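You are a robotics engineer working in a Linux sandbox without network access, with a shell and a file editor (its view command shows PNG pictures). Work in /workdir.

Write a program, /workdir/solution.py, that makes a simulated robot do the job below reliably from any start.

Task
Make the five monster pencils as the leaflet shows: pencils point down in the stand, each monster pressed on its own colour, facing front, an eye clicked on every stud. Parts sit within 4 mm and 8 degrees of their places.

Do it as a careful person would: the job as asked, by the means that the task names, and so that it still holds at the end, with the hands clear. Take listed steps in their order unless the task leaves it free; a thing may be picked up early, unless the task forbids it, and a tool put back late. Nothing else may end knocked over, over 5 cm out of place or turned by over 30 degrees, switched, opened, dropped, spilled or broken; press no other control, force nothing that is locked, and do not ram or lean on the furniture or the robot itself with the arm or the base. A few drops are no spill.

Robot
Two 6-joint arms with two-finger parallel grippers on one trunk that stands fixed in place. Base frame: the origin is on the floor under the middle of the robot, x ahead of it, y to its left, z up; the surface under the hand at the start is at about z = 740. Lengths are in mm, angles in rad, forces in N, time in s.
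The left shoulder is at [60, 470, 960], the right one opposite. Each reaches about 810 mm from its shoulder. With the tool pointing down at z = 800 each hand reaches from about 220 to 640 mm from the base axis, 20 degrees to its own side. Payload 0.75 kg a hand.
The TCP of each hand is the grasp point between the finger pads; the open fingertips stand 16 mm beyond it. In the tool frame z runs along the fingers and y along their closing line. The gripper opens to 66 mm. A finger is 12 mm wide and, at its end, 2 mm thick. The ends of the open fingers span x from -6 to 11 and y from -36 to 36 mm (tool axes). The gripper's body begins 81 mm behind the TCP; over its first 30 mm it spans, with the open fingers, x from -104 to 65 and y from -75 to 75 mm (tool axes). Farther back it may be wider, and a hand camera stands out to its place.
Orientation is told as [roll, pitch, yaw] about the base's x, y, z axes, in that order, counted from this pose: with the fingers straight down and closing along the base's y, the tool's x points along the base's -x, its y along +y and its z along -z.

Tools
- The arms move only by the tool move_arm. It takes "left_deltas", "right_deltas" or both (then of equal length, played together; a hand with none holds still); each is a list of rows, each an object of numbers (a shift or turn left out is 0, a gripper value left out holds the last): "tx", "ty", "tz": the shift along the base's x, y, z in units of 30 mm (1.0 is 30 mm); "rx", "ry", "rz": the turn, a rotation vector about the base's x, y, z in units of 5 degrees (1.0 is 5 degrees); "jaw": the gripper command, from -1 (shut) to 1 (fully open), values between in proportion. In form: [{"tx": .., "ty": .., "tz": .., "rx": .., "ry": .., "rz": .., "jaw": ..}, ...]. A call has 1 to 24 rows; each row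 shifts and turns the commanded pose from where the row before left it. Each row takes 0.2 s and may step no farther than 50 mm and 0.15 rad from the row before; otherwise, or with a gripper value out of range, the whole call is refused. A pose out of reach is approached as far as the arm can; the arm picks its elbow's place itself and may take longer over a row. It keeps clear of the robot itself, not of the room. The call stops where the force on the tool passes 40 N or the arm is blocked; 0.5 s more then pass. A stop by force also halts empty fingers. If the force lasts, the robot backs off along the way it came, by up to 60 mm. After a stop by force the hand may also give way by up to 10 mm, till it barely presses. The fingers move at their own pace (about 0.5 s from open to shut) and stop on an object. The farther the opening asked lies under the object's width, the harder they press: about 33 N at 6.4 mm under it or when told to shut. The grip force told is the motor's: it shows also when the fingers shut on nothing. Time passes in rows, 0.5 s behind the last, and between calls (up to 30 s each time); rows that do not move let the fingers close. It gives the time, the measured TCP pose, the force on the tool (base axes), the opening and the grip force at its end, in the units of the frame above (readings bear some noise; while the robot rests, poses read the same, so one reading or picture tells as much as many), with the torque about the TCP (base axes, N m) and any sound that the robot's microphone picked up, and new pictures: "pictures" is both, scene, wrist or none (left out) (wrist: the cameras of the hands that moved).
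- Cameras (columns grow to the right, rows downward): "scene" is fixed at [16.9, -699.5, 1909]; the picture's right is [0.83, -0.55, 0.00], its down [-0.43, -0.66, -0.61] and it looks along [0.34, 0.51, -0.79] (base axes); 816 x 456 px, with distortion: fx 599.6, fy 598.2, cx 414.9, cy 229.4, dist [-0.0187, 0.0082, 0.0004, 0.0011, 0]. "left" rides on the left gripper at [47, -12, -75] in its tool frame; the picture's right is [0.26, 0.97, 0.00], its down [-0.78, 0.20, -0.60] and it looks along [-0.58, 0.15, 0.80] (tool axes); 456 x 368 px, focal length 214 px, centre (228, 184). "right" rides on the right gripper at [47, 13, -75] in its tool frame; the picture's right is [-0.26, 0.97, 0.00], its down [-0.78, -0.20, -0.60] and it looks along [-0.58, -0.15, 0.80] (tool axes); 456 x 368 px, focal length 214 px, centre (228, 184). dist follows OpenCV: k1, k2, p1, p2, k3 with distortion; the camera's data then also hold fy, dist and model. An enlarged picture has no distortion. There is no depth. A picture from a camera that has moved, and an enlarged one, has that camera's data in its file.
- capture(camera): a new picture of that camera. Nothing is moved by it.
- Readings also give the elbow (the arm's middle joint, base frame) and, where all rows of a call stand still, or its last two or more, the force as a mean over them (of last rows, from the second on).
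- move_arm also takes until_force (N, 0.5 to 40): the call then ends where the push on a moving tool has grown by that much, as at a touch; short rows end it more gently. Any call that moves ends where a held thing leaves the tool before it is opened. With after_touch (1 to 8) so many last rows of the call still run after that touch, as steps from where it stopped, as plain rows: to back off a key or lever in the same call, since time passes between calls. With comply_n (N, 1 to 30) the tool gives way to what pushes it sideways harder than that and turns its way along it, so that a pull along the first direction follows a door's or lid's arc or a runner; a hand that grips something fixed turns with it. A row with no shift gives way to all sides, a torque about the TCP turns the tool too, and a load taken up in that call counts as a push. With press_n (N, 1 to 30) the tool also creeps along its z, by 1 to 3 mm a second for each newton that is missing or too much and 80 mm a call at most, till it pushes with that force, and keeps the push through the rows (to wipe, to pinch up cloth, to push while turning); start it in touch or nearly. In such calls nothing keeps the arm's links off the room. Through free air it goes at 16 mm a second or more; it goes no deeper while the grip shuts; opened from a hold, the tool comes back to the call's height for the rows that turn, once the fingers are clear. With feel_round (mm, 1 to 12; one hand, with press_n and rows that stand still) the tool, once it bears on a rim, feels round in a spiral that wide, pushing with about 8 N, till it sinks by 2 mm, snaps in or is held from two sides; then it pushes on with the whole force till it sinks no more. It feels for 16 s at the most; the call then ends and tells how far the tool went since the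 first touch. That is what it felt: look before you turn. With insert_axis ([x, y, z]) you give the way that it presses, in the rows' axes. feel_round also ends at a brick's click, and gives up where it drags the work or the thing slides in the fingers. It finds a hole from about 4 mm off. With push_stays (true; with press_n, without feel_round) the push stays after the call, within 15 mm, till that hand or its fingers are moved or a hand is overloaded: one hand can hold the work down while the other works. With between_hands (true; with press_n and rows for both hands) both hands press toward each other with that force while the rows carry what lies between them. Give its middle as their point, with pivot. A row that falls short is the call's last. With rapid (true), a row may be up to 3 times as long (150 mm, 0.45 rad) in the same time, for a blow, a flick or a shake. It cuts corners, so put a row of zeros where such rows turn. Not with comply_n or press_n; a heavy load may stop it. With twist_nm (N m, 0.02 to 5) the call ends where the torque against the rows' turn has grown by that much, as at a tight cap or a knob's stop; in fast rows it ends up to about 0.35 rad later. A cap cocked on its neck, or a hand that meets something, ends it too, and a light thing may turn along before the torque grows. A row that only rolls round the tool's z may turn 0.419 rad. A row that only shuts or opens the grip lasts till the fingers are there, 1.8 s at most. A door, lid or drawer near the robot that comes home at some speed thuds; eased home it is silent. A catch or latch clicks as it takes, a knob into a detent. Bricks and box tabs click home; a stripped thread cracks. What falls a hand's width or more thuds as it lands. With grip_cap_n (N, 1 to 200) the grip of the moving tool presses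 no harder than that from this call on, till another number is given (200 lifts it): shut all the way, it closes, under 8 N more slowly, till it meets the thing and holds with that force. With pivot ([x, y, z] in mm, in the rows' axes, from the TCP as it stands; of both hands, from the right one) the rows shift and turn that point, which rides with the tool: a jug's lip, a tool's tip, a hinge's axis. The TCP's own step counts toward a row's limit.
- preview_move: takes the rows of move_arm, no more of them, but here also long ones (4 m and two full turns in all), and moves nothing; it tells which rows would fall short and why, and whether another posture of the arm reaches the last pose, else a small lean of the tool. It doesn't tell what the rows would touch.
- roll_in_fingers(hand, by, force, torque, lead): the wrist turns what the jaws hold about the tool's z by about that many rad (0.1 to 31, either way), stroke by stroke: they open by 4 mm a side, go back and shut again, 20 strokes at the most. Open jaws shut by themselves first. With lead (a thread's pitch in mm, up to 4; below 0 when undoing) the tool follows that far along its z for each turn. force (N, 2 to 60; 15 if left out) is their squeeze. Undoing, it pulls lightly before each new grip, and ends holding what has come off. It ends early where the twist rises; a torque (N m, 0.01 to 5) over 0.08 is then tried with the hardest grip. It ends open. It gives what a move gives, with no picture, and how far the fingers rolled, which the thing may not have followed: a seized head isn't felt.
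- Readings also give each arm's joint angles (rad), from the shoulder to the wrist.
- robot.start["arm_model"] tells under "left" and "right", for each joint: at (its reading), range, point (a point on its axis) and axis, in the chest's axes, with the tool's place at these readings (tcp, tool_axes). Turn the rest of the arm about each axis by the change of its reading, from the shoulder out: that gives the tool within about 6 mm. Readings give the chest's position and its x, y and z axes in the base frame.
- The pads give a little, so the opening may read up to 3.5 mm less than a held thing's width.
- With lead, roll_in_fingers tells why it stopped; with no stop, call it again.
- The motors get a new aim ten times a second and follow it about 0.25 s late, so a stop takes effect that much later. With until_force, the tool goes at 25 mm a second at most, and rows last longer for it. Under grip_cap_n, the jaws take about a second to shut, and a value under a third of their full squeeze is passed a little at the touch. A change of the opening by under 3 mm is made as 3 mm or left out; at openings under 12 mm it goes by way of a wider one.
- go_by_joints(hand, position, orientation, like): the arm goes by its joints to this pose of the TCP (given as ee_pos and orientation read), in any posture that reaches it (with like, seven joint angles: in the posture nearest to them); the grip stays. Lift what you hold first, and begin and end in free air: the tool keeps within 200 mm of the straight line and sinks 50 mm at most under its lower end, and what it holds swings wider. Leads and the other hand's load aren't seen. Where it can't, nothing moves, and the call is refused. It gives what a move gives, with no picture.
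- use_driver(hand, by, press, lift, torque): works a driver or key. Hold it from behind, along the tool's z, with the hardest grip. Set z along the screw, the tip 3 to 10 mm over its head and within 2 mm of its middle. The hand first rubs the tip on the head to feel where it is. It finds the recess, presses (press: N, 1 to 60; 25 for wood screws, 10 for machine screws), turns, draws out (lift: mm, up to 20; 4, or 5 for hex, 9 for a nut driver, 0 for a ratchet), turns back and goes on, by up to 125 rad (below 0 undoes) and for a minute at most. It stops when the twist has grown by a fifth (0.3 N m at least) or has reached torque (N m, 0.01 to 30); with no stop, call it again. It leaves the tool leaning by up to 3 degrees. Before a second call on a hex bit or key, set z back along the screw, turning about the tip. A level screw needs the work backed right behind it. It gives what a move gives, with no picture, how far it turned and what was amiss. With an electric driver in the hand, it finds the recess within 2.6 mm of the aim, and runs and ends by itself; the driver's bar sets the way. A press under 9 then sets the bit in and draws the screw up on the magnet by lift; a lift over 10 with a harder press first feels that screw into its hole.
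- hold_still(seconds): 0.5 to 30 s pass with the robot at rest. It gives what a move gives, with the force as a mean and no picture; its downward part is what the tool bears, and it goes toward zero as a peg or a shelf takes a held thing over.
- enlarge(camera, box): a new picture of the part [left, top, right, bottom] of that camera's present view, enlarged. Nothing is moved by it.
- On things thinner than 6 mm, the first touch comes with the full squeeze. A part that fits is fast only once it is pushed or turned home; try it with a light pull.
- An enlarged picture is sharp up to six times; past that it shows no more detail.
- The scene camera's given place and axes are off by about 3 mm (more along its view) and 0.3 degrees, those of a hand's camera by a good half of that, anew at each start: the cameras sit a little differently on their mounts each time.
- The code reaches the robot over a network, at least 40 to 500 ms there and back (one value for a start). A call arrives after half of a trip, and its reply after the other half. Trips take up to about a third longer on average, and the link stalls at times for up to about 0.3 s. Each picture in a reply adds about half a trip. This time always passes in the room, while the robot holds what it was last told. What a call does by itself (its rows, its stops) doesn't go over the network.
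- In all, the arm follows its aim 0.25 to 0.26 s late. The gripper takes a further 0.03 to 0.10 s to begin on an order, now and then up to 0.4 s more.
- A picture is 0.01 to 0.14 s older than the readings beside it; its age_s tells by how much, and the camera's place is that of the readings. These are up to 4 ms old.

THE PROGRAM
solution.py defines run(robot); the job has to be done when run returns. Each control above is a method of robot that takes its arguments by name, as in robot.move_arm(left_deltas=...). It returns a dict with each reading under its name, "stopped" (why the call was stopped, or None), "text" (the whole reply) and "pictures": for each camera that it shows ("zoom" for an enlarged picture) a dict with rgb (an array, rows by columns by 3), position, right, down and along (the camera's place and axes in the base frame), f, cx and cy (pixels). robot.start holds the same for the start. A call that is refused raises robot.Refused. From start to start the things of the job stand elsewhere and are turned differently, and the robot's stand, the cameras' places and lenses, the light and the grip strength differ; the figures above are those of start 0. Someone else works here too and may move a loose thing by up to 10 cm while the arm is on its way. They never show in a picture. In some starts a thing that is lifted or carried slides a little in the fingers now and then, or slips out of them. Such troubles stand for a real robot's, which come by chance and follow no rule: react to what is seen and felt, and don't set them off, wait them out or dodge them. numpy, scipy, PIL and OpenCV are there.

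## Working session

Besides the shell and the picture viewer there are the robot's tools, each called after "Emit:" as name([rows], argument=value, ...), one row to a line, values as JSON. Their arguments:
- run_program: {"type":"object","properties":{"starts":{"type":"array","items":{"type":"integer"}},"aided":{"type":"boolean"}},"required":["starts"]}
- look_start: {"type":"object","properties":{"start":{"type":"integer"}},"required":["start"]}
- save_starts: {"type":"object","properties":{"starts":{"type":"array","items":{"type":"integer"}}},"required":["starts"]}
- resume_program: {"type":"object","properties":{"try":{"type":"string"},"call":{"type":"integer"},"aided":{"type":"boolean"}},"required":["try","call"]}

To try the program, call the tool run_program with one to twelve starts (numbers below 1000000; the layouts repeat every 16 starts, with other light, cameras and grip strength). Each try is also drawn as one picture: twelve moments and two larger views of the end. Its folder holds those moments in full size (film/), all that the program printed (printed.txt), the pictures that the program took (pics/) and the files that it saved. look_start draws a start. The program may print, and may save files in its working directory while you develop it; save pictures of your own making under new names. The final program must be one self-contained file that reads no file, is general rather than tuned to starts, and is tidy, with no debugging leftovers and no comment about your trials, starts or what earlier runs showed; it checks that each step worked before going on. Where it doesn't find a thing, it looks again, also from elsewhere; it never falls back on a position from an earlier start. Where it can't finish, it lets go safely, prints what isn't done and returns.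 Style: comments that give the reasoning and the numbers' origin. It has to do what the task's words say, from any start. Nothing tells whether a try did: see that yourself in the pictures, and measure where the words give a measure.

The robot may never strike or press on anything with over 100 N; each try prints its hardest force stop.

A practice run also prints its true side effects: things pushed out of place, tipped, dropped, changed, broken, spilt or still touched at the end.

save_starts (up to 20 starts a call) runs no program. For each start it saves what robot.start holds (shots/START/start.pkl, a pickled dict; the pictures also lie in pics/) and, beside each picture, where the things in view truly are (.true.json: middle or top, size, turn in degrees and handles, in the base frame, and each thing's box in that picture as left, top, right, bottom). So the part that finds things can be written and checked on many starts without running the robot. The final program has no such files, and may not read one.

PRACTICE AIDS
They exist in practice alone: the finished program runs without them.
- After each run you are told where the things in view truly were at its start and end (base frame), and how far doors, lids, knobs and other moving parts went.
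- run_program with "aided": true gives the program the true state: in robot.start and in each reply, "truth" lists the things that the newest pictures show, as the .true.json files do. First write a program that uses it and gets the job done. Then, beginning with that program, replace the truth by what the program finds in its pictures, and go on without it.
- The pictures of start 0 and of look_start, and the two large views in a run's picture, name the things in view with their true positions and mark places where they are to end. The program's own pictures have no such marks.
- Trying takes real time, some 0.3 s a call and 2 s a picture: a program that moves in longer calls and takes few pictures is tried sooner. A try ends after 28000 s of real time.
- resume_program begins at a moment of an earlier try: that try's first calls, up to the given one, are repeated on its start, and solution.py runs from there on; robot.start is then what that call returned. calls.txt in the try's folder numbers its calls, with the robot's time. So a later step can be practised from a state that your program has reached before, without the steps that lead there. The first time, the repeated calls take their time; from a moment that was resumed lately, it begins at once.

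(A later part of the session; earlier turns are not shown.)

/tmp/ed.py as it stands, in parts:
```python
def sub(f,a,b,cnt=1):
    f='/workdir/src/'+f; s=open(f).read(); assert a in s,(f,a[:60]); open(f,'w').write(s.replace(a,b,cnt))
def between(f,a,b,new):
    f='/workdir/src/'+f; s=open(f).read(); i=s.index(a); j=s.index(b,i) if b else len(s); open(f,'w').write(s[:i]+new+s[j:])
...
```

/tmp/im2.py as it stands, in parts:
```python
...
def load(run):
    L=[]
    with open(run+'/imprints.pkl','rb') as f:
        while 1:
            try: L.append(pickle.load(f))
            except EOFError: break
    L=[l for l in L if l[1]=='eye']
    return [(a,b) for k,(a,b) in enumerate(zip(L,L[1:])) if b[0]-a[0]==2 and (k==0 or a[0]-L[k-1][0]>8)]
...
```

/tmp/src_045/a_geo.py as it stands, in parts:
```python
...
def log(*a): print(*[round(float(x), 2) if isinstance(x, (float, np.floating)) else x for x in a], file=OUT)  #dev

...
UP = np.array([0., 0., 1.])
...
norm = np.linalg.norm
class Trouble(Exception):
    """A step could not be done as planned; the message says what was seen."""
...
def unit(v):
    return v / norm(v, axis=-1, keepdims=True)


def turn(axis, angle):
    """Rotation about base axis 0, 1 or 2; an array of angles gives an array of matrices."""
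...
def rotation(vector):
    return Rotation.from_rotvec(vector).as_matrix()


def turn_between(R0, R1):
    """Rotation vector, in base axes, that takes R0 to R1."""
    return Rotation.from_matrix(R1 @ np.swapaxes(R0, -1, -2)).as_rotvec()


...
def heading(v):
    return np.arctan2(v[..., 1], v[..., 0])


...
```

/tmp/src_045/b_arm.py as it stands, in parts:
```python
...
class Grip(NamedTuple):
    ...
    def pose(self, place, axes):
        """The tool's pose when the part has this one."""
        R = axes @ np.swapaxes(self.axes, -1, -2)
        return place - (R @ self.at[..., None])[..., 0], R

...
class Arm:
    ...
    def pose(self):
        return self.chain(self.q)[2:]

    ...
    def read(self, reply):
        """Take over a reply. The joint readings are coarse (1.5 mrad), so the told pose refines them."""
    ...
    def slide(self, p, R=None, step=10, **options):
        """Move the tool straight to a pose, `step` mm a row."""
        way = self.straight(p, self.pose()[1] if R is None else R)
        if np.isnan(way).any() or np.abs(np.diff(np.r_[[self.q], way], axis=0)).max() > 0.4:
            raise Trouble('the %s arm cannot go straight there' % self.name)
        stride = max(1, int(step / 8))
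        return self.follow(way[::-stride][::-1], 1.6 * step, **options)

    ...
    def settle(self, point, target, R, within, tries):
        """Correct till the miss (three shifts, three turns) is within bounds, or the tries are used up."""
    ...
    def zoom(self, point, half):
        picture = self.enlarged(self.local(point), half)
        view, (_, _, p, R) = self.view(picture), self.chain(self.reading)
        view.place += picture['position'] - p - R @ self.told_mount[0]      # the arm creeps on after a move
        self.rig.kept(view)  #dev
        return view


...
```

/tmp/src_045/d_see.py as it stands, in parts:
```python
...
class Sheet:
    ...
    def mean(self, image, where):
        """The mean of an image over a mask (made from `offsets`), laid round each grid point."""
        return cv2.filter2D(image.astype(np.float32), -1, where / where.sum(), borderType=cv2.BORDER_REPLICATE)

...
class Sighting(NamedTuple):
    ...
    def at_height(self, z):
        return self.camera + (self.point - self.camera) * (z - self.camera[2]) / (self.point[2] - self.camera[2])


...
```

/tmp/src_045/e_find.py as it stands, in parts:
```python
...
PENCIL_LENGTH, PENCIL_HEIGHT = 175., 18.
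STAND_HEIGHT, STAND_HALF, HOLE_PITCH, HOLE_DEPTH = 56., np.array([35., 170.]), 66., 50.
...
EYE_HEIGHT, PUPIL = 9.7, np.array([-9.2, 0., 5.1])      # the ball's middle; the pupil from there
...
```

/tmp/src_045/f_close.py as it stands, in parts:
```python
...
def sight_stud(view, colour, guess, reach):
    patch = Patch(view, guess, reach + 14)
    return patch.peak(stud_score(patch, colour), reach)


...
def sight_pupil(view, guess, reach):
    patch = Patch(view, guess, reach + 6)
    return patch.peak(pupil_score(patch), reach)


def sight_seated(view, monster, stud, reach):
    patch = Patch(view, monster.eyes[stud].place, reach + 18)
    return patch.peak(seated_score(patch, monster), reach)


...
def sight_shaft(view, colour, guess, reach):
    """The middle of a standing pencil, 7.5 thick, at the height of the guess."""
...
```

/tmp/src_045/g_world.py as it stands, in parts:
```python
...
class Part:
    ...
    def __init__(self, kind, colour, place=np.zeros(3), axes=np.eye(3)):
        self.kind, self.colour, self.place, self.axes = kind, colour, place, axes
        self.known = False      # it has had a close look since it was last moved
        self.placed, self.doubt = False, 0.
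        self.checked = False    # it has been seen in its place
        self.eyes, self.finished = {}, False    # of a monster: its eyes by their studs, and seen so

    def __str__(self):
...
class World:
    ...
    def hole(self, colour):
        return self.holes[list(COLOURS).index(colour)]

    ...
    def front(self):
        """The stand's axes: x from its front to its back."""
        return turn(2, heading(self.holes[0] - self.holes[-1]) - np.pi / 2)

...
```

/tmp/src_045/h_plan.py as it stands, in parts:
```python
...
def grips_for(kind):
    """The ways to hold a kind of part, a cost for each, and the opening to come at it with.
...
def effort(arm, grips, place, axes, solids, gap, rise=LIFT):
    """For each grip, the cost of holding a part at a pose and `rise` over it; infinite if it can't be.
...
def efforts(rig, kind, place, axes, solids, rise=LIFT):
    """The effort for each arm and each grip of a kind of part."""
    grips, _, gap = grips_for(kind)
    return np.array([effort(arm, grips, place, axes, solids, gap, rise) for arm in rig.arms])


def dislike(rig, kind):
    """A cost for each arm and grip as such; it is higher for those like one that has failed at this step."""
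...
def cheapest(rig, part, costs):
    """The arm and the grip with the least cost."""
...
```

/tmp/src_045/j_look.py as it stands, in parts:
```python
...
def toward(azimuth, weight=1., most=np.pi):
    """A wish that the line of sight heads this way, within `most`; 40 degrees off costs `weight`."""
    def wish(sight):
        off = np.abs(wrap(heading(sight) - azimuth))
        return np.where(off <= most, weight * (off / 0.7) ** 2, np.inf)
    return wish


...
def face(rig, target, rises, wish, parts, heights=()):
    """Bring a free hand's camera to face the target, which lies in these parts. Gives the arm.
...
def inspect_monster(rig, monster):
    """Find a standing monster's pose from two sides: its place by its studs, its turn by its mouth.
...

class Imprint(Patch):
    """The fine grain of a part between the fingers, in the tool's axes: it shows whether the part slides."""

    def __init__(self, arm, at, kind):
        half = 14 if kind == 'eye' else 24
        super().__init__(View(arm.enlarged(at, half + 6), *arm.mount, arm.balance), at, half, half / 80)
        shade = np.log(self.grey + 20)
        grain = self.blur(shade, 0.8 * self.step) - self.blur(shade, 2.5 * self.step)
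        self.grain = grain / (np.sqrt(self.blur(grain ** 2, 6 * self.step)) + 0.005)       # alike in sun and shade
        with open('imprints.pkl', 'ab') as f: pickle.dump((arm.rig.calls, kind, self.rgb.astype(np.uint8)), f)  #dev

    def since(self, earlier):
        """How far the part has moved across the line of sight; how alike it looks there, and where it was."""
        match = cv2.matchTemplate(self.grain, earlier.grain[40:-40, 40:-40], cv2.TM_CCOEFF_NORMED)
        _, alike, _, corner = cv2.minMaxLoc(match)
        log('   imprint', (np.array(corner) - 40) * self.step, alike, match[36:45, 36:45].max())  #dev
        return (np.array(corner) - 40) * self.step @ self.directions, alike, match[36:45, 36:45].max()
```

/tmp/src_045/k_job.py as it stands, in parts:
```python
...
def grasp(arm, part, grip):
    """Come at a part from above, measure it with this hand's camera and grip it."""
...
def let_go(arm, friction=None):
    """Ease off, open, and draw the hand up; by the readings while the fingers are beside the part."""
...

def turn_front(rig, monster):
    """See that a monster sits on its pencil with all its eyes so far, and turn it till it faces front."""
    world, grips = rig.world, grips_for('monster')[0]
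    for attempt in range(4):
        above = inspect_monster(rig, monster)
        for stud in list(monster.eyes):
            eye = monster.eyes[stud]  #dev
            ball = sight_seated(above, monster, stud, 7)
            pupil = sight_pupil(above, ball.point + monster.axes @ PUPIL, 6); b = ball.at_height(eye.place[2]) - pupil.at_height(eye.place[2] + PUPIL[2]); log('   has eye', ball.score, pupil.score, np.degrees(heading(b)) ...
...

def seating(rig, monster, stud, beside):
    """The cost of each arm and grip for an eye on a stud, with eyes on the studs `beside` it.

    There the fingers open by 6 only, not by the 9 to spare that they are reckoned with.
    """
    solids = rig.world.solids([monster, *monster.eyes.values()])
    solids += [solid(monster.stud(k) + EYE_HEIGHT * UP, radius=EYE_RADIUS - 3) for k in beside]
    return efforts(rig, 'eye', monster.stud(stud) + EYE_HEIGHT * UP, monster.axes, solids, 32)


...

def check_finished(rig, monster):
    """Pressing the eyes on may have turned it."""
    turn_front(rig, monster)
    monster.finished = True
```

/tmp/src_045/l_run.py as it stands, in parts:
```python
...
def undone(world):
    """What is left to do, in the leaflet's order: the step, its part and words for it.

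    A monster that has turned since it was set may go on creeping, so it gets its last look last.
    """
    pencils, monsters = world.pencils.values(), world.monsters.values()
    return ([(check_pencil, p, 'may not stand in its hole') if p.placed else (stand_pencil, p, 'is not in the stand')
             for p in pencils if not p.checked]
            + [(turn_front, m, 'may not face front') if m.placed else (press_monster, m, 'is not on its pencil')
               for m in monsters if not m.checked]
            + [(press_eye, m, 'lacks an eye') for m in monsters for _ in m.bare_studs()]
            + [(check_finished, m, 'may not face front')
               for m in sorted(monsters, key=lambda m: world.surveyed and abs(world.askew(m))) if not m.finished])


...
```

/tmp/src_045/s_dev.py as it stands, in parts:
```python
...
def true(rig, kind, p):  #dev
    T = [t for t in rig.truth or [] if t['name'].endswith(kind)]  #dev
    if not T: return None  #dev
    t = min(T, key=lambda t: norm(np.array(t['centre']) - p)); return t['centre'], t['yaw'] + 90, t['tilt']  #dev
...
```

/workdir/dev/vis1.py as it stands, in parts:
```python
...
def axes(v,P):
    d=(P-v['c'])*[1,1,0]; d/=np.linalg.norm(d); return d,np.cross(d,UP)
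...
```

View /tmp/a.png

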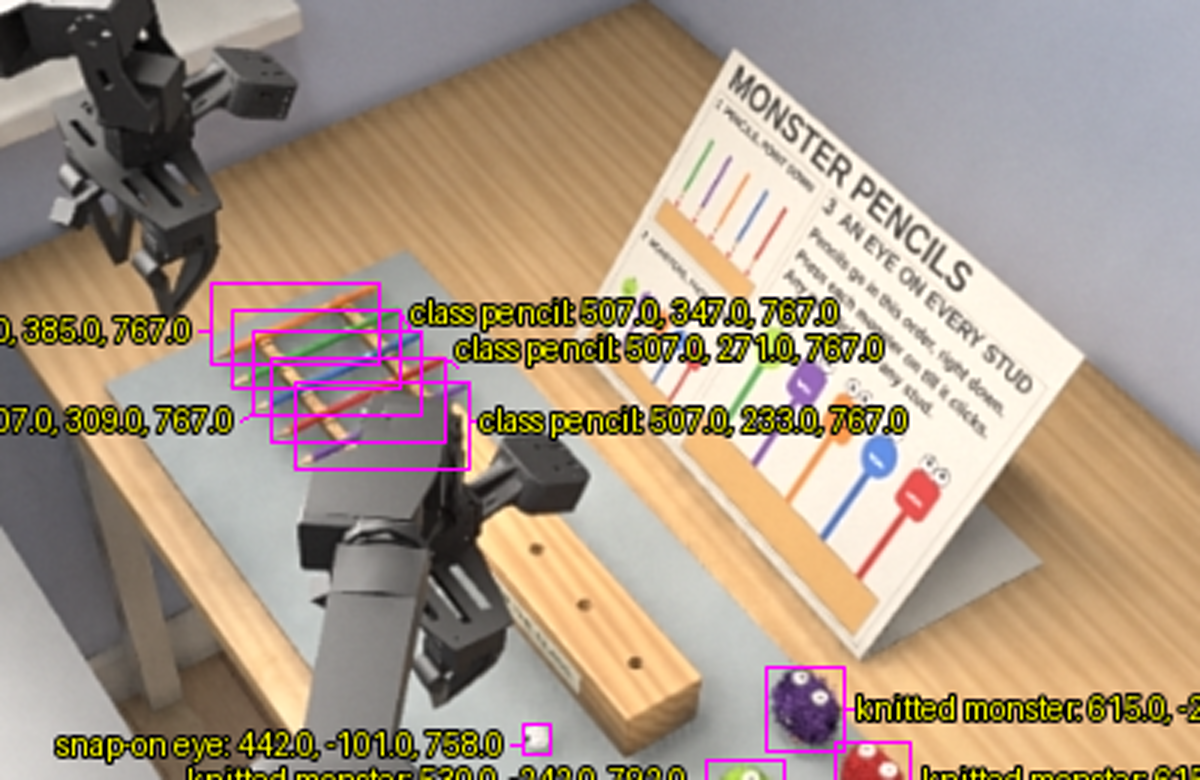

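View /tmp/b.png

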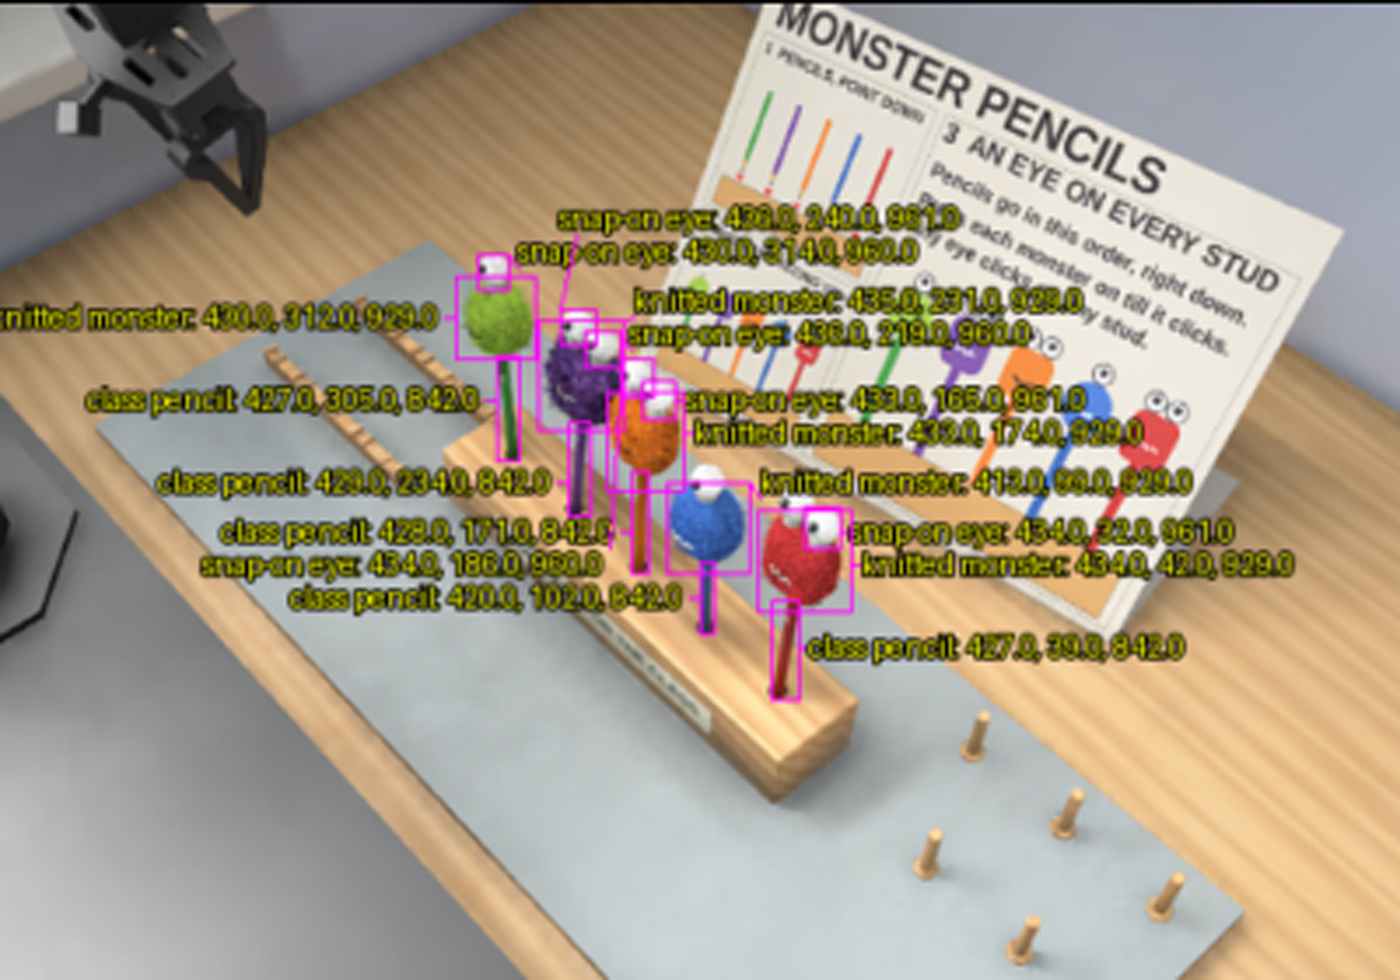

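```bash
cd /workdir && cat > /tmp/lean.py <<'E'
import sys,pickle,numpy as np,re
SHIFT={0:(0,0),8:(0,0),10:(0,0),12:(0,0),1:(-50,0),3:(-50,0),2:(-50,50),4:(-100,150),5:(0,50),6:(-50,100),14:(-50,100),7:(-100,0),9:(-100,0),11:(0,100),13:(0,100),15:(-100,100)}
for run in sys.argv[1:]:
    n=int(run.split('start')[1]); d=SHIFT[n%16]; T={}
    for l in open(f'runs/{run}/calls.txt'):
        p=l.split()
        if p and p[0].isdigit(): T[int(p[0])]=float(p[1])
    S=[[] for _ in range(5)]
    with open(f'runs/{run}/views.pkl','rb') as f:
        while 1:
            try: v=pickle.load(f)
            except EOFError: break
            tr=v['truth']; tr=tr if isinstance(tr,list) else (tr or {}).get('things',[])
            for t in tr:
                c=t['centre']
                if 'monster' in t['name'] and abs(c[2]-929)<2:
                    k=int(round((152+d[1]-c[1])/66))
                    if 0<=k<5:
                        o=(c[0]-524.5-d[0],c[1]-(152+d[1]-66*k)); 
                        S[k].append((T.get(v['call'],0),o,v['tag']))
    print(run)
    for k,name in enumerate('green purple orange blue red'.split()):
        out=[];last=None
        for t,o,tag in S[k]:
            if last is None or np.hypot(o[0]-last[0],o[1]-last[1])>1.3 or t==S[k][-1][0] and not out[-1].startswith('%d'%t):
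                out.append('%d%s:%.0f(%d,%d)'%(t,'*' if name in tag else '',np.hypot(*o),round(o[0]),o[1])); last=o
        print(' ',name,' '.join(out))
E
python3 /tmp/lean.py 044_start230 044_start239 040_start160 040_start165 040_start167 040_start171 2>&1 | cut -c1-420
```

```text
044_start230
  green 1167*:5(4,-4) 1823:7(4,-6) 2307:8(4,-7) 2640:10(6,-8) 3094:12(6,-11) 4744:11(6,-10)
  purple 1629*:5(4,1) 2560:5(4,3) 2640:7(6,4) 3127*:7(4,5) 3264*:8(6,6) 3290*:8(2,8) 3626:11(4,10) 4744:11(6,10)
  orange 2007*:4(4,1) 2360:5(4,2) 2893:6(6,3) 3505*:7(6,5) 3665*:8(2,8) 3868*:11(4,10) 3899*:10(0,10) 4551*:9(-4,8) 4744:9(-4,8)
  blue 2560*:8(-8,4) 2742:10(-10,4) 4009*:8(-6,4) 4136:10(-10,4) 4744:10(-10,4)
  red 2742*:5(4,-4) 3127:7(4,-5) 3290:8(6,-6) 3665:10(6,-8) 3899:11(6,-10) 4136*:13(4,-12) 4164*:8(4,-7) 4376*:8(6,-6) 4379*:9(8,-5) 4383*:9(8,-4) 4416*:10(10,-2) 4551:11(10,-3) 4664*:8(0,-8) 4733*:10(6,-8) 4744*:10(6,-8)
044_start239
  green 1728*:7(6,-5) 2351:9(6,-7) 2707:10(4,-9) 3059:12(4,-11) 4496:12(4,-11)
  purple 2154*:5(4,-1) 2429:6(6,-2) 2707:7(6,-3) 3297*:8(8,-4) 3322*:11(10,-5) 3431*:11(10,-3) 3458*:10(10,-1) 3775:10(10,-3) 4392:11(10,-5) 4496:11(10,-5)
  orange 2351*:5(4,3) 2707:7(6,4) 3297:8(8,4) 3322:10(10,4) 3775*:12(12,4) 3806*:12(-12,-4) 4142:13(-12,-6) 4496:13(-12,-6)
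  blue 2622*:8(8,0) 3059:10(10,1) 3431:10(10,3) 3962*:8(8,1) 4142:10(10,3) 4496:10(10,4)
  red 3059*:5(4,4) 3431:7(6,4) 3594:9(8,4) 4367*:12(12,4) 4392*:9(8,4) 4496*:9(8,4)
040_start160
  green 2328*:5(4,-2) 2846:6(6,-3) 3366:8(8,-3) 3671*:9(6,-6) 4539:9(8,-5) 4808:9(8,-5)
  purple 2647*:2(2,1) 2846:3(2,2) 3793*:6(-6,3) 3979*:6(-6,1) 4257:6(-6,3) 4360:8(-6,6) 4452:8(-4,7) 4808:9(-4,8)
  orange 2846*:9(8,5) 3084:11(10,5) 4091*:11(10,2) 4257*:11(10,-2) 4676*:10(10,-4) 4808:10(10,-4)
  blue 3189*:6(4,-5) 3793:7(6,-5) 4360*:11(10,-5) 4779*:9(8,-5) 4808:9(8,-5)
  red 3550*:11(10,3) 4257:12(10,5) 4808*:12(10,5)
040_start165
  green 1234*:8(6,-4) 1707:10(8,-5) 2197:12(10,-5) 4585:12(10,-5)
  purple 2197*:9(-4,-8) 2250*:11(-6,-10) 4585:12(-6,-11)
  orange 2737*:6(-6,-1) 3064:6(-6,0) 3245:8(-8,1) 3472:9(-8,2) 3745:11(-10,2) 3962*:11(-10,4) 4436*:9(-8,4) 4585:9(-8,4)
  blue 3003*:2(-2,-1) 3064*:8(-8,-4) 3245:10(-8,-5) 3567:12(-10,-5) 3745:13(-12,-6) 4585:13(-12,-6)
  red 3245*:6(6,-2) 3364:7(6,-3) 3745:9(8,-3) 4143*:10(10,-2) 4306*:6(6,0) 4569*:10(10,-2) 4585*:10(10,-2)
040_start167
  green 1746*:10(10,3) 1806*:8(8,3) 1867*:8(8,0) 2513:9(8,-2) 2905:9(8,-4) 3198:11(10,-5) 3430*:8(6,-6) 3544*:9(8,-5) 4727*:5(2,-5) 4861:8(6,-6) 5162:9(6,-6)
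  purple 2347*:4(-4,0) 2415*:8(-8,-1) 2628:10(-10,-1) 3767*:11(-10,1) 4003*:11(-10,4) 5162:12(-10,5)
  orange 2628*:5(-4,3) 2998:6(-4,4) 3544:8(-6,5) 4003:10(-8,5) 4624:12(-10,5) 4861*:8(-6,5) 5162:9(-8,5)
  blue 2831*:8(4,-7) 2905*:9(2,-9) 3089:11(4,-10) 3723:12(4,-11) 4962*:10(4,-9) 5162:10(4,-9)
  red 3198*:6(4,4) 3544:7(6,5) 4118:9(8,5) 4624*:11(10,5) 5162*:10(8,5)
040_start171
  green 1397*:10(10,-1) 1653:11(10,-3) 3360*:8(6,-5) 3418:10(10,-4) 4611:11(10,-4)
  purple 1823*:5(4,-3) 1954:7(6,-4) 2574:8(6,-5) 2771:8(8,-4) 3136:10(8,-5) 3453*:11(10,-4) 4611:11(10,-4)
  orange 2676*:2(-2,0) 3614:4(-4,1) 3735*:7(-6,1) 3862*:9(-8,2) 4114:11(-10,3) 4371:12(-10,5) 4611:12(-10,5)
  blue 2966*:3(0,-3) 3036*:3(-2,-3) 3735:5(-2,-5) 4611:6(-2,-5)
  red 3243*:9(8,4) 3453:11(10,5) 4211*:9(8,4) 4417*:11(10,3) 4450*:11(10,1) 4611*:10(10,0)
```

```bash
cd /workdir && cat build.py | head -30; ls src; python3 - <<'E'
exec(open('/workdir/dev/ed.py').read())
sub('j_look.py','class Imprint(Patch):','''def sight_lean(rig, monster):
    """How the pencil under a monster leans, as the level part of its direction; zero if that isn't plain.

    From the front's left and its right, two points of the shaft each give a plane that it lies in.
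    """
    colour, planes = monster.colour, []
    ends = np.array([monster.place - 45 * UP, rig.world.hole(colour) + 14 * UP])
    for azimuth in heading(rig.world.front()[:, 0]) + np.array([-0.7, 0.7]):
        try:
            observer = face(rig, ends.mean(0), (-24, -16, -8), toward(azimuth, 3), [monster, rig.world.pencils[colour]], (33, -33))
        except Unseen:
            return np.zeros(3)
        view = observer.zoom(ends.mean(0), 54)
        high, low = (sight_shaft(view, colour, end, 15) for end in ends)
        log('   plane', np.degrees(heading(ends[0] - view.place)), norm(ends[0] - view.place), high.score, low.score)  #dev
        planes.append(unit(np.cross(high.point - view.place, low.point - view.place)) * (min(high.score, low.score) > 0.3))
    way = np.cross(*planes)
    log('   LEAN', np.degrees(way / way[2])[:2], 'M', ((way / way[2])[:2]) * (125 + 1.2 / norm((way / way[2])[:2])), true(rig, 'monster', monster.place))  #dev
    # The planes have to cross at 30 degrees or more, and the hole allows no lean over 6.
    return way / way[2] - UP if abs(way[2]) > max(0.5, 7 * norm(way[:2])) else np.zeros(3)


class Imprint(Patch):''')
between('k_job.py','def turn_front(','def seating(','''def check_eyes(rig, monster):
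    """See that a monster sits on its pencil with all its eyes so far."""
    above = inspect_monster(rig, monster)
    for stud in list(monster.eyes):
        eye = monster.eyes[stud]  #dev
        ball = sight_seated(above, monster, stud, 7)
        pupil = sight_pupil(above, ball.point + monster.axes @ PUPIL, 6); b = ball.at_height(eye.place[2]) - pupil.at_height(eye.place[2] + PUPIL[2]); log('   has eye', ball.score, pupil.score, np.degrees(heading(b)), norm(b[:2]), true(rig, 'eye', eye.place))  #dev
        if ball.score < 0.18 and sight_stud(above, monster.colour, monster.stud(stud), 5).score > 0.35:
            rig.world.eyes.remove(monster.eyes.pop(stud))
            raise Trouble('the %s has lost an eye' % monster)


def handling(rig, monster, shift):
    """The cost of each arm and grip for turning a monster on its pencil to the front, and shifting it."""
    world, own = rig.world, [monster, rig.world.pencils[monster.colour]]
    solids, others = world.solids(own), world.solids([*own, *monster.eyes.values()])
    # The shut fingers, too, have to pass its eyes.
    shut = [effort(arm, grips_for('monster')[0], monster.place, monster.axes, solids, 34, 0) for arm in rig.arms]
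    return (2 * dislike(rig, 'monster') + shut + efforts(rig, 'monster', monster.place, monster.axes, solids)
            + efforts(rig, 'monster', monster.place + shift, world.front(), others))


def set_right(rig, monster, attempt, most_lean=None):
    """Look at a monster on its pencil. Grip it and set it right if it is turned, or leans by over so many degrees.

    Gives whether that was needed. Top-heavy as it is, a pencil works its point to the far side of
    its loose hole, till it leans by 5 degrees with its middle 4.5 off. It can't stand free, but
    its monster can be brought to 3.5 beyond the upright: then the rim has levered the point back
    to the middle, and it rests on that rim with a lean of about 1 degree.
    """
    check_eyes(rig, monster)
    askew, lean = rig.world.askew(monster), sight_lean(rig, monster) if most_lean else np.zeros(3)
    shift = -lean * (PENCIL_LENGTH - HOLE_DEPTH + (1.2 + 3.5) / (norm(lean) + 1e-9))       # at the rim it is 1.2 off
    costs = handling(rig, monster, shift)
    log('   costs', costs.min())  #dev
    if lean.any() and (np.degrees(norm(lean)) < most_lean or costs.min() > 8):     # a hard grip may do more harm
        lean = shift = np.zeros(3)
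        costs = handling(rig, monster, shift)
    # The task allows 8 degrees of turn, and the look is good to 1.5.
    if not lean.any() and np.degrees(abs(askew)) < (4.2 + 0.8 * attempt if costs.min() < 8 else 6.5):
        return False
    arm, grip = cheapest(rig, monster, costs)
    grasp(arm, monster, grip)
    beyond = np.clip(-0.7 * askew, -0.09, 0.09) * (attempt > 0 and abs(askew) > 0.07)     # what is left has sprung back
    place = monster.place + shift
    R = rotation(0.8 * np.cross(lean, UP)) @ turn(2, beyond) @ rig.world.front() @ arm.grip.axes.T
    arm.slide(place - R @ arm.grip.at, R, step=6, hold=1)
    log('    turn', shift, monster.place - place, np.degrees(turn_between(R, arm.pose()[1])), arm.force)  #dev
    arm.settle(arm.grip.at, place, R, (1, 1, 2, 0.025, 0.025, 0.012), 4)
    let_go(arm)
    return True


def turn_front(rig, monster, most_lean=None):
    """Set a monster right till a look finds it so; its lean is tried twice at the most."""
    for attempt in range(5):
        if not set_right(rig, monster, attempt, most_lean if attempt < 2 else None):
            monster.checked = True
            return
    raise Trouble('the %s does not stay facing front' % monster)


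''')
between('k_job.py' if 'def check_finished' in open('/workdir/src/k_job.py').read() else 'l_run.py','def check_finished(','    monster.finished = True','''def straighten(rig, monster):
    """Pressing the eyes on may have turned it, and by now it leans. This is tried once; the last look follows."""
    monster.straightened = True
    set_right(rig, monster, 0, 2)


def check_finished(rig, monster):
    """At a lean of 2.8 degrees the pencil's middle is 3 off; that leaves 1 for the time to come."""
    turn_front(rig, monster, 2.8)
''')
sub('l_run.py',"""            + [(check_finished, m, 'may not face front')
""","""            + [(straighten, m, 'may lean') for m in monsters if not m.straightened]
            + [(check_finished, m, 'may not face front')
""")
sub('g_world.py',"""        self.eyes, self.finished = {}, False    # of a monster: its eyes by their studs, and seen so
""","""        self.eyes = {}          # a monster's, by their studs
        self.straightened = self.finished = False       # with all of them on: stood upright, and last looked at
""")
E
sed -n '/^def straighten/,/^def undone/p' src/k_job.py src/l_run.py; cat src/s_dev.py | cut -c1-220
```

```text
"""python3 build.py [final] [extra files...]: join src/[a-s]_*.py (+ extras) into solution.py"""
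import sys,glob,re
final='final' in sys.argv; extra=[a for a in sys.argv[1:] if a.endswith('.py')]; ck=[a for a in sys.argv[1:] if ':' in a]
files=sorted(glob.glob('/workdir/src/[a-s]_*.py'))+['/workdir/src/'+e for e in extra]
out=[]
for f in files:
    for l in open(f):
        if l.rstrip().endswith('#dev'):
            if not final: out.append(l)
        elif l.lstrip().startswith('#final '):
            if final: out.append(l.replace('#final ',''))
        else: out.append(l)
s=''.join(out)
for c in ck:
    import base64,pickle
    r,n=c.split(':'); b=open(f'/workdir/runs/{r}/ck_{n}.pkl','rb').read(); s+='\nBLOB=%r\n'%base64.b64encode(b); print('resume',r,'call',pickle.loads(b)[0])
if final: s=re.sub(r'\n{4,}','\n\n\n',s).rstrip()+'\n'
open('/workdir/solution.py','w').write(s)
a_geo.py
b_arm.py
c_cal.py
d_see.py
e_find.py
f_close.py
g_world.py
h_plan.py
i_survey.py
j_look.py
k_job.py
l_run.py
s_dev.py
t_1.py
t_10.py
t_2.py
t_3.py
t_4.py
t_5.py
t_6.py
t_7.py
t_8.py
t_9.py
t_cal.py
t_close.py
def straighten(rig, monster):
    """Pressing the eyes on may have turned it, and by now it leans. This is tried once; the last look follows."""
    monster.straightened = True
    set_right(rig, monster, 0, 2)


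def check_finished(rig, monster):
    """At a lean of 2.8 degrees the pencil's middle is 3 off; that leaves 1 for the time to come."""
    turn_front(rig, monster, 2.8)
    monster.finished = True


# ---------------------------------------------------------------- the whole job

def undone(world):
def checkpoint(rig, name):  #dev
    robot, rig.robot = rig.robot, None  #dev
    import io  #dev
    class P(pickle.Pickler):  #dev
        def persistent_id(s, o): return o.__name__ if isinstance(o, type) and o in (Rig, Arm, World, Part, Grip) else None  #dev
    def flat(o):  #dev
        return dict(o.__dict__)  #dev
    parts = rig.world.parts(); W = flat(rig.world)  #dev
    for k in ('pencils', 'monsters', 'eyes'): W.pop(k)  #dev
    A = [{**flat(a), 'rig': None, 'held': parts.index(a.held) if a.held else None, 'grip': a.grip and tuple(a.grip), 'imprint': None} for a in rig.arms]  #dev
    pickle.dump((rig.calls, W, [{**flat(p), 'eyes': {k: parts.index(e) for k, e in p.eyes.items()}} for p in parts], A, getattr(rig, 'memo', {})), open('ck_%s.pkl' % name, 'wb')); rig.robot = robot  #dev
    log('CHECKPOINT', name, rig.calls)  #dev
def restore(robot, blob):  #dev
    import base64  #dev
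    calls, W, P, A, memo = pickle.loads(base64.b64decode(blob)); w = World(); w.__dict__.update(W); parts = []  #dev
    for d in P:  #dev
        p = Part.__new__(Part); p.__dict__.update(d); parts.append(p)  #dev
        if p.kind == 'eye': w.eyes.append(p)  #dev
        else: getattr(w, p.kind + 's')[p.colour] = p  #dev
    for p in parts: p.eyes = {k: parts[i] for k, i in getattr(p, 'eyes', {}).items()}; p.doubt = getattr(p, 'doubt', 0.); p.known = getattr(p, 'known', False); p.finished = getattr(p, 'finished', False); p.checked = geta
    w.surveyed = True  #dev
    rig = Rig.__new__(Rig); rig.robot, rig.world, rig.calls, rig.truth, rig.nviews, rig.tag, rig.memo, rig.heard = robot, w, calls, robot.start.get('truth'), 0, '', memo, ''  #dev
    rig.time, rig.failed, rig.grips = 0, [], []; w.plain_pupil = getattr(w, 'plain_pupil', 0) or 0.45  #dev
    rig.arms = tuple(Arm.__new__(Arm) for a in A)  #dev
    for a, d in zip(rig.arms, A): a.__dict__.update(d); a.rig = rig; a.held = None if d['held'] is None else parts[d['held']]; a.grip = d['grip'] and Grip(*d['grip'])  #dev
    return rig  #dev
def true(rig, kind, p):  #dev
    T = [t for t in rig.truth or [] if t['name'].endswith(kind)]  #dev
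    if not T: return None  #dev
    t = min(T, key=lambda t: norm(np.array(t['centre']) - p)); return t['centre'], t['yaw'] + 90, t['tilt']  #dev
def gap_to_truth(rig, part):  #dev
    t = true(rig, part.kind, part.place)  #dev
    return t and norm(part.place - t[0]) < 30 and ('T', part.place - t[0], round(np.degrees(heading(part.axes[:, 0])) - t[1]), t[2])  #dev
```

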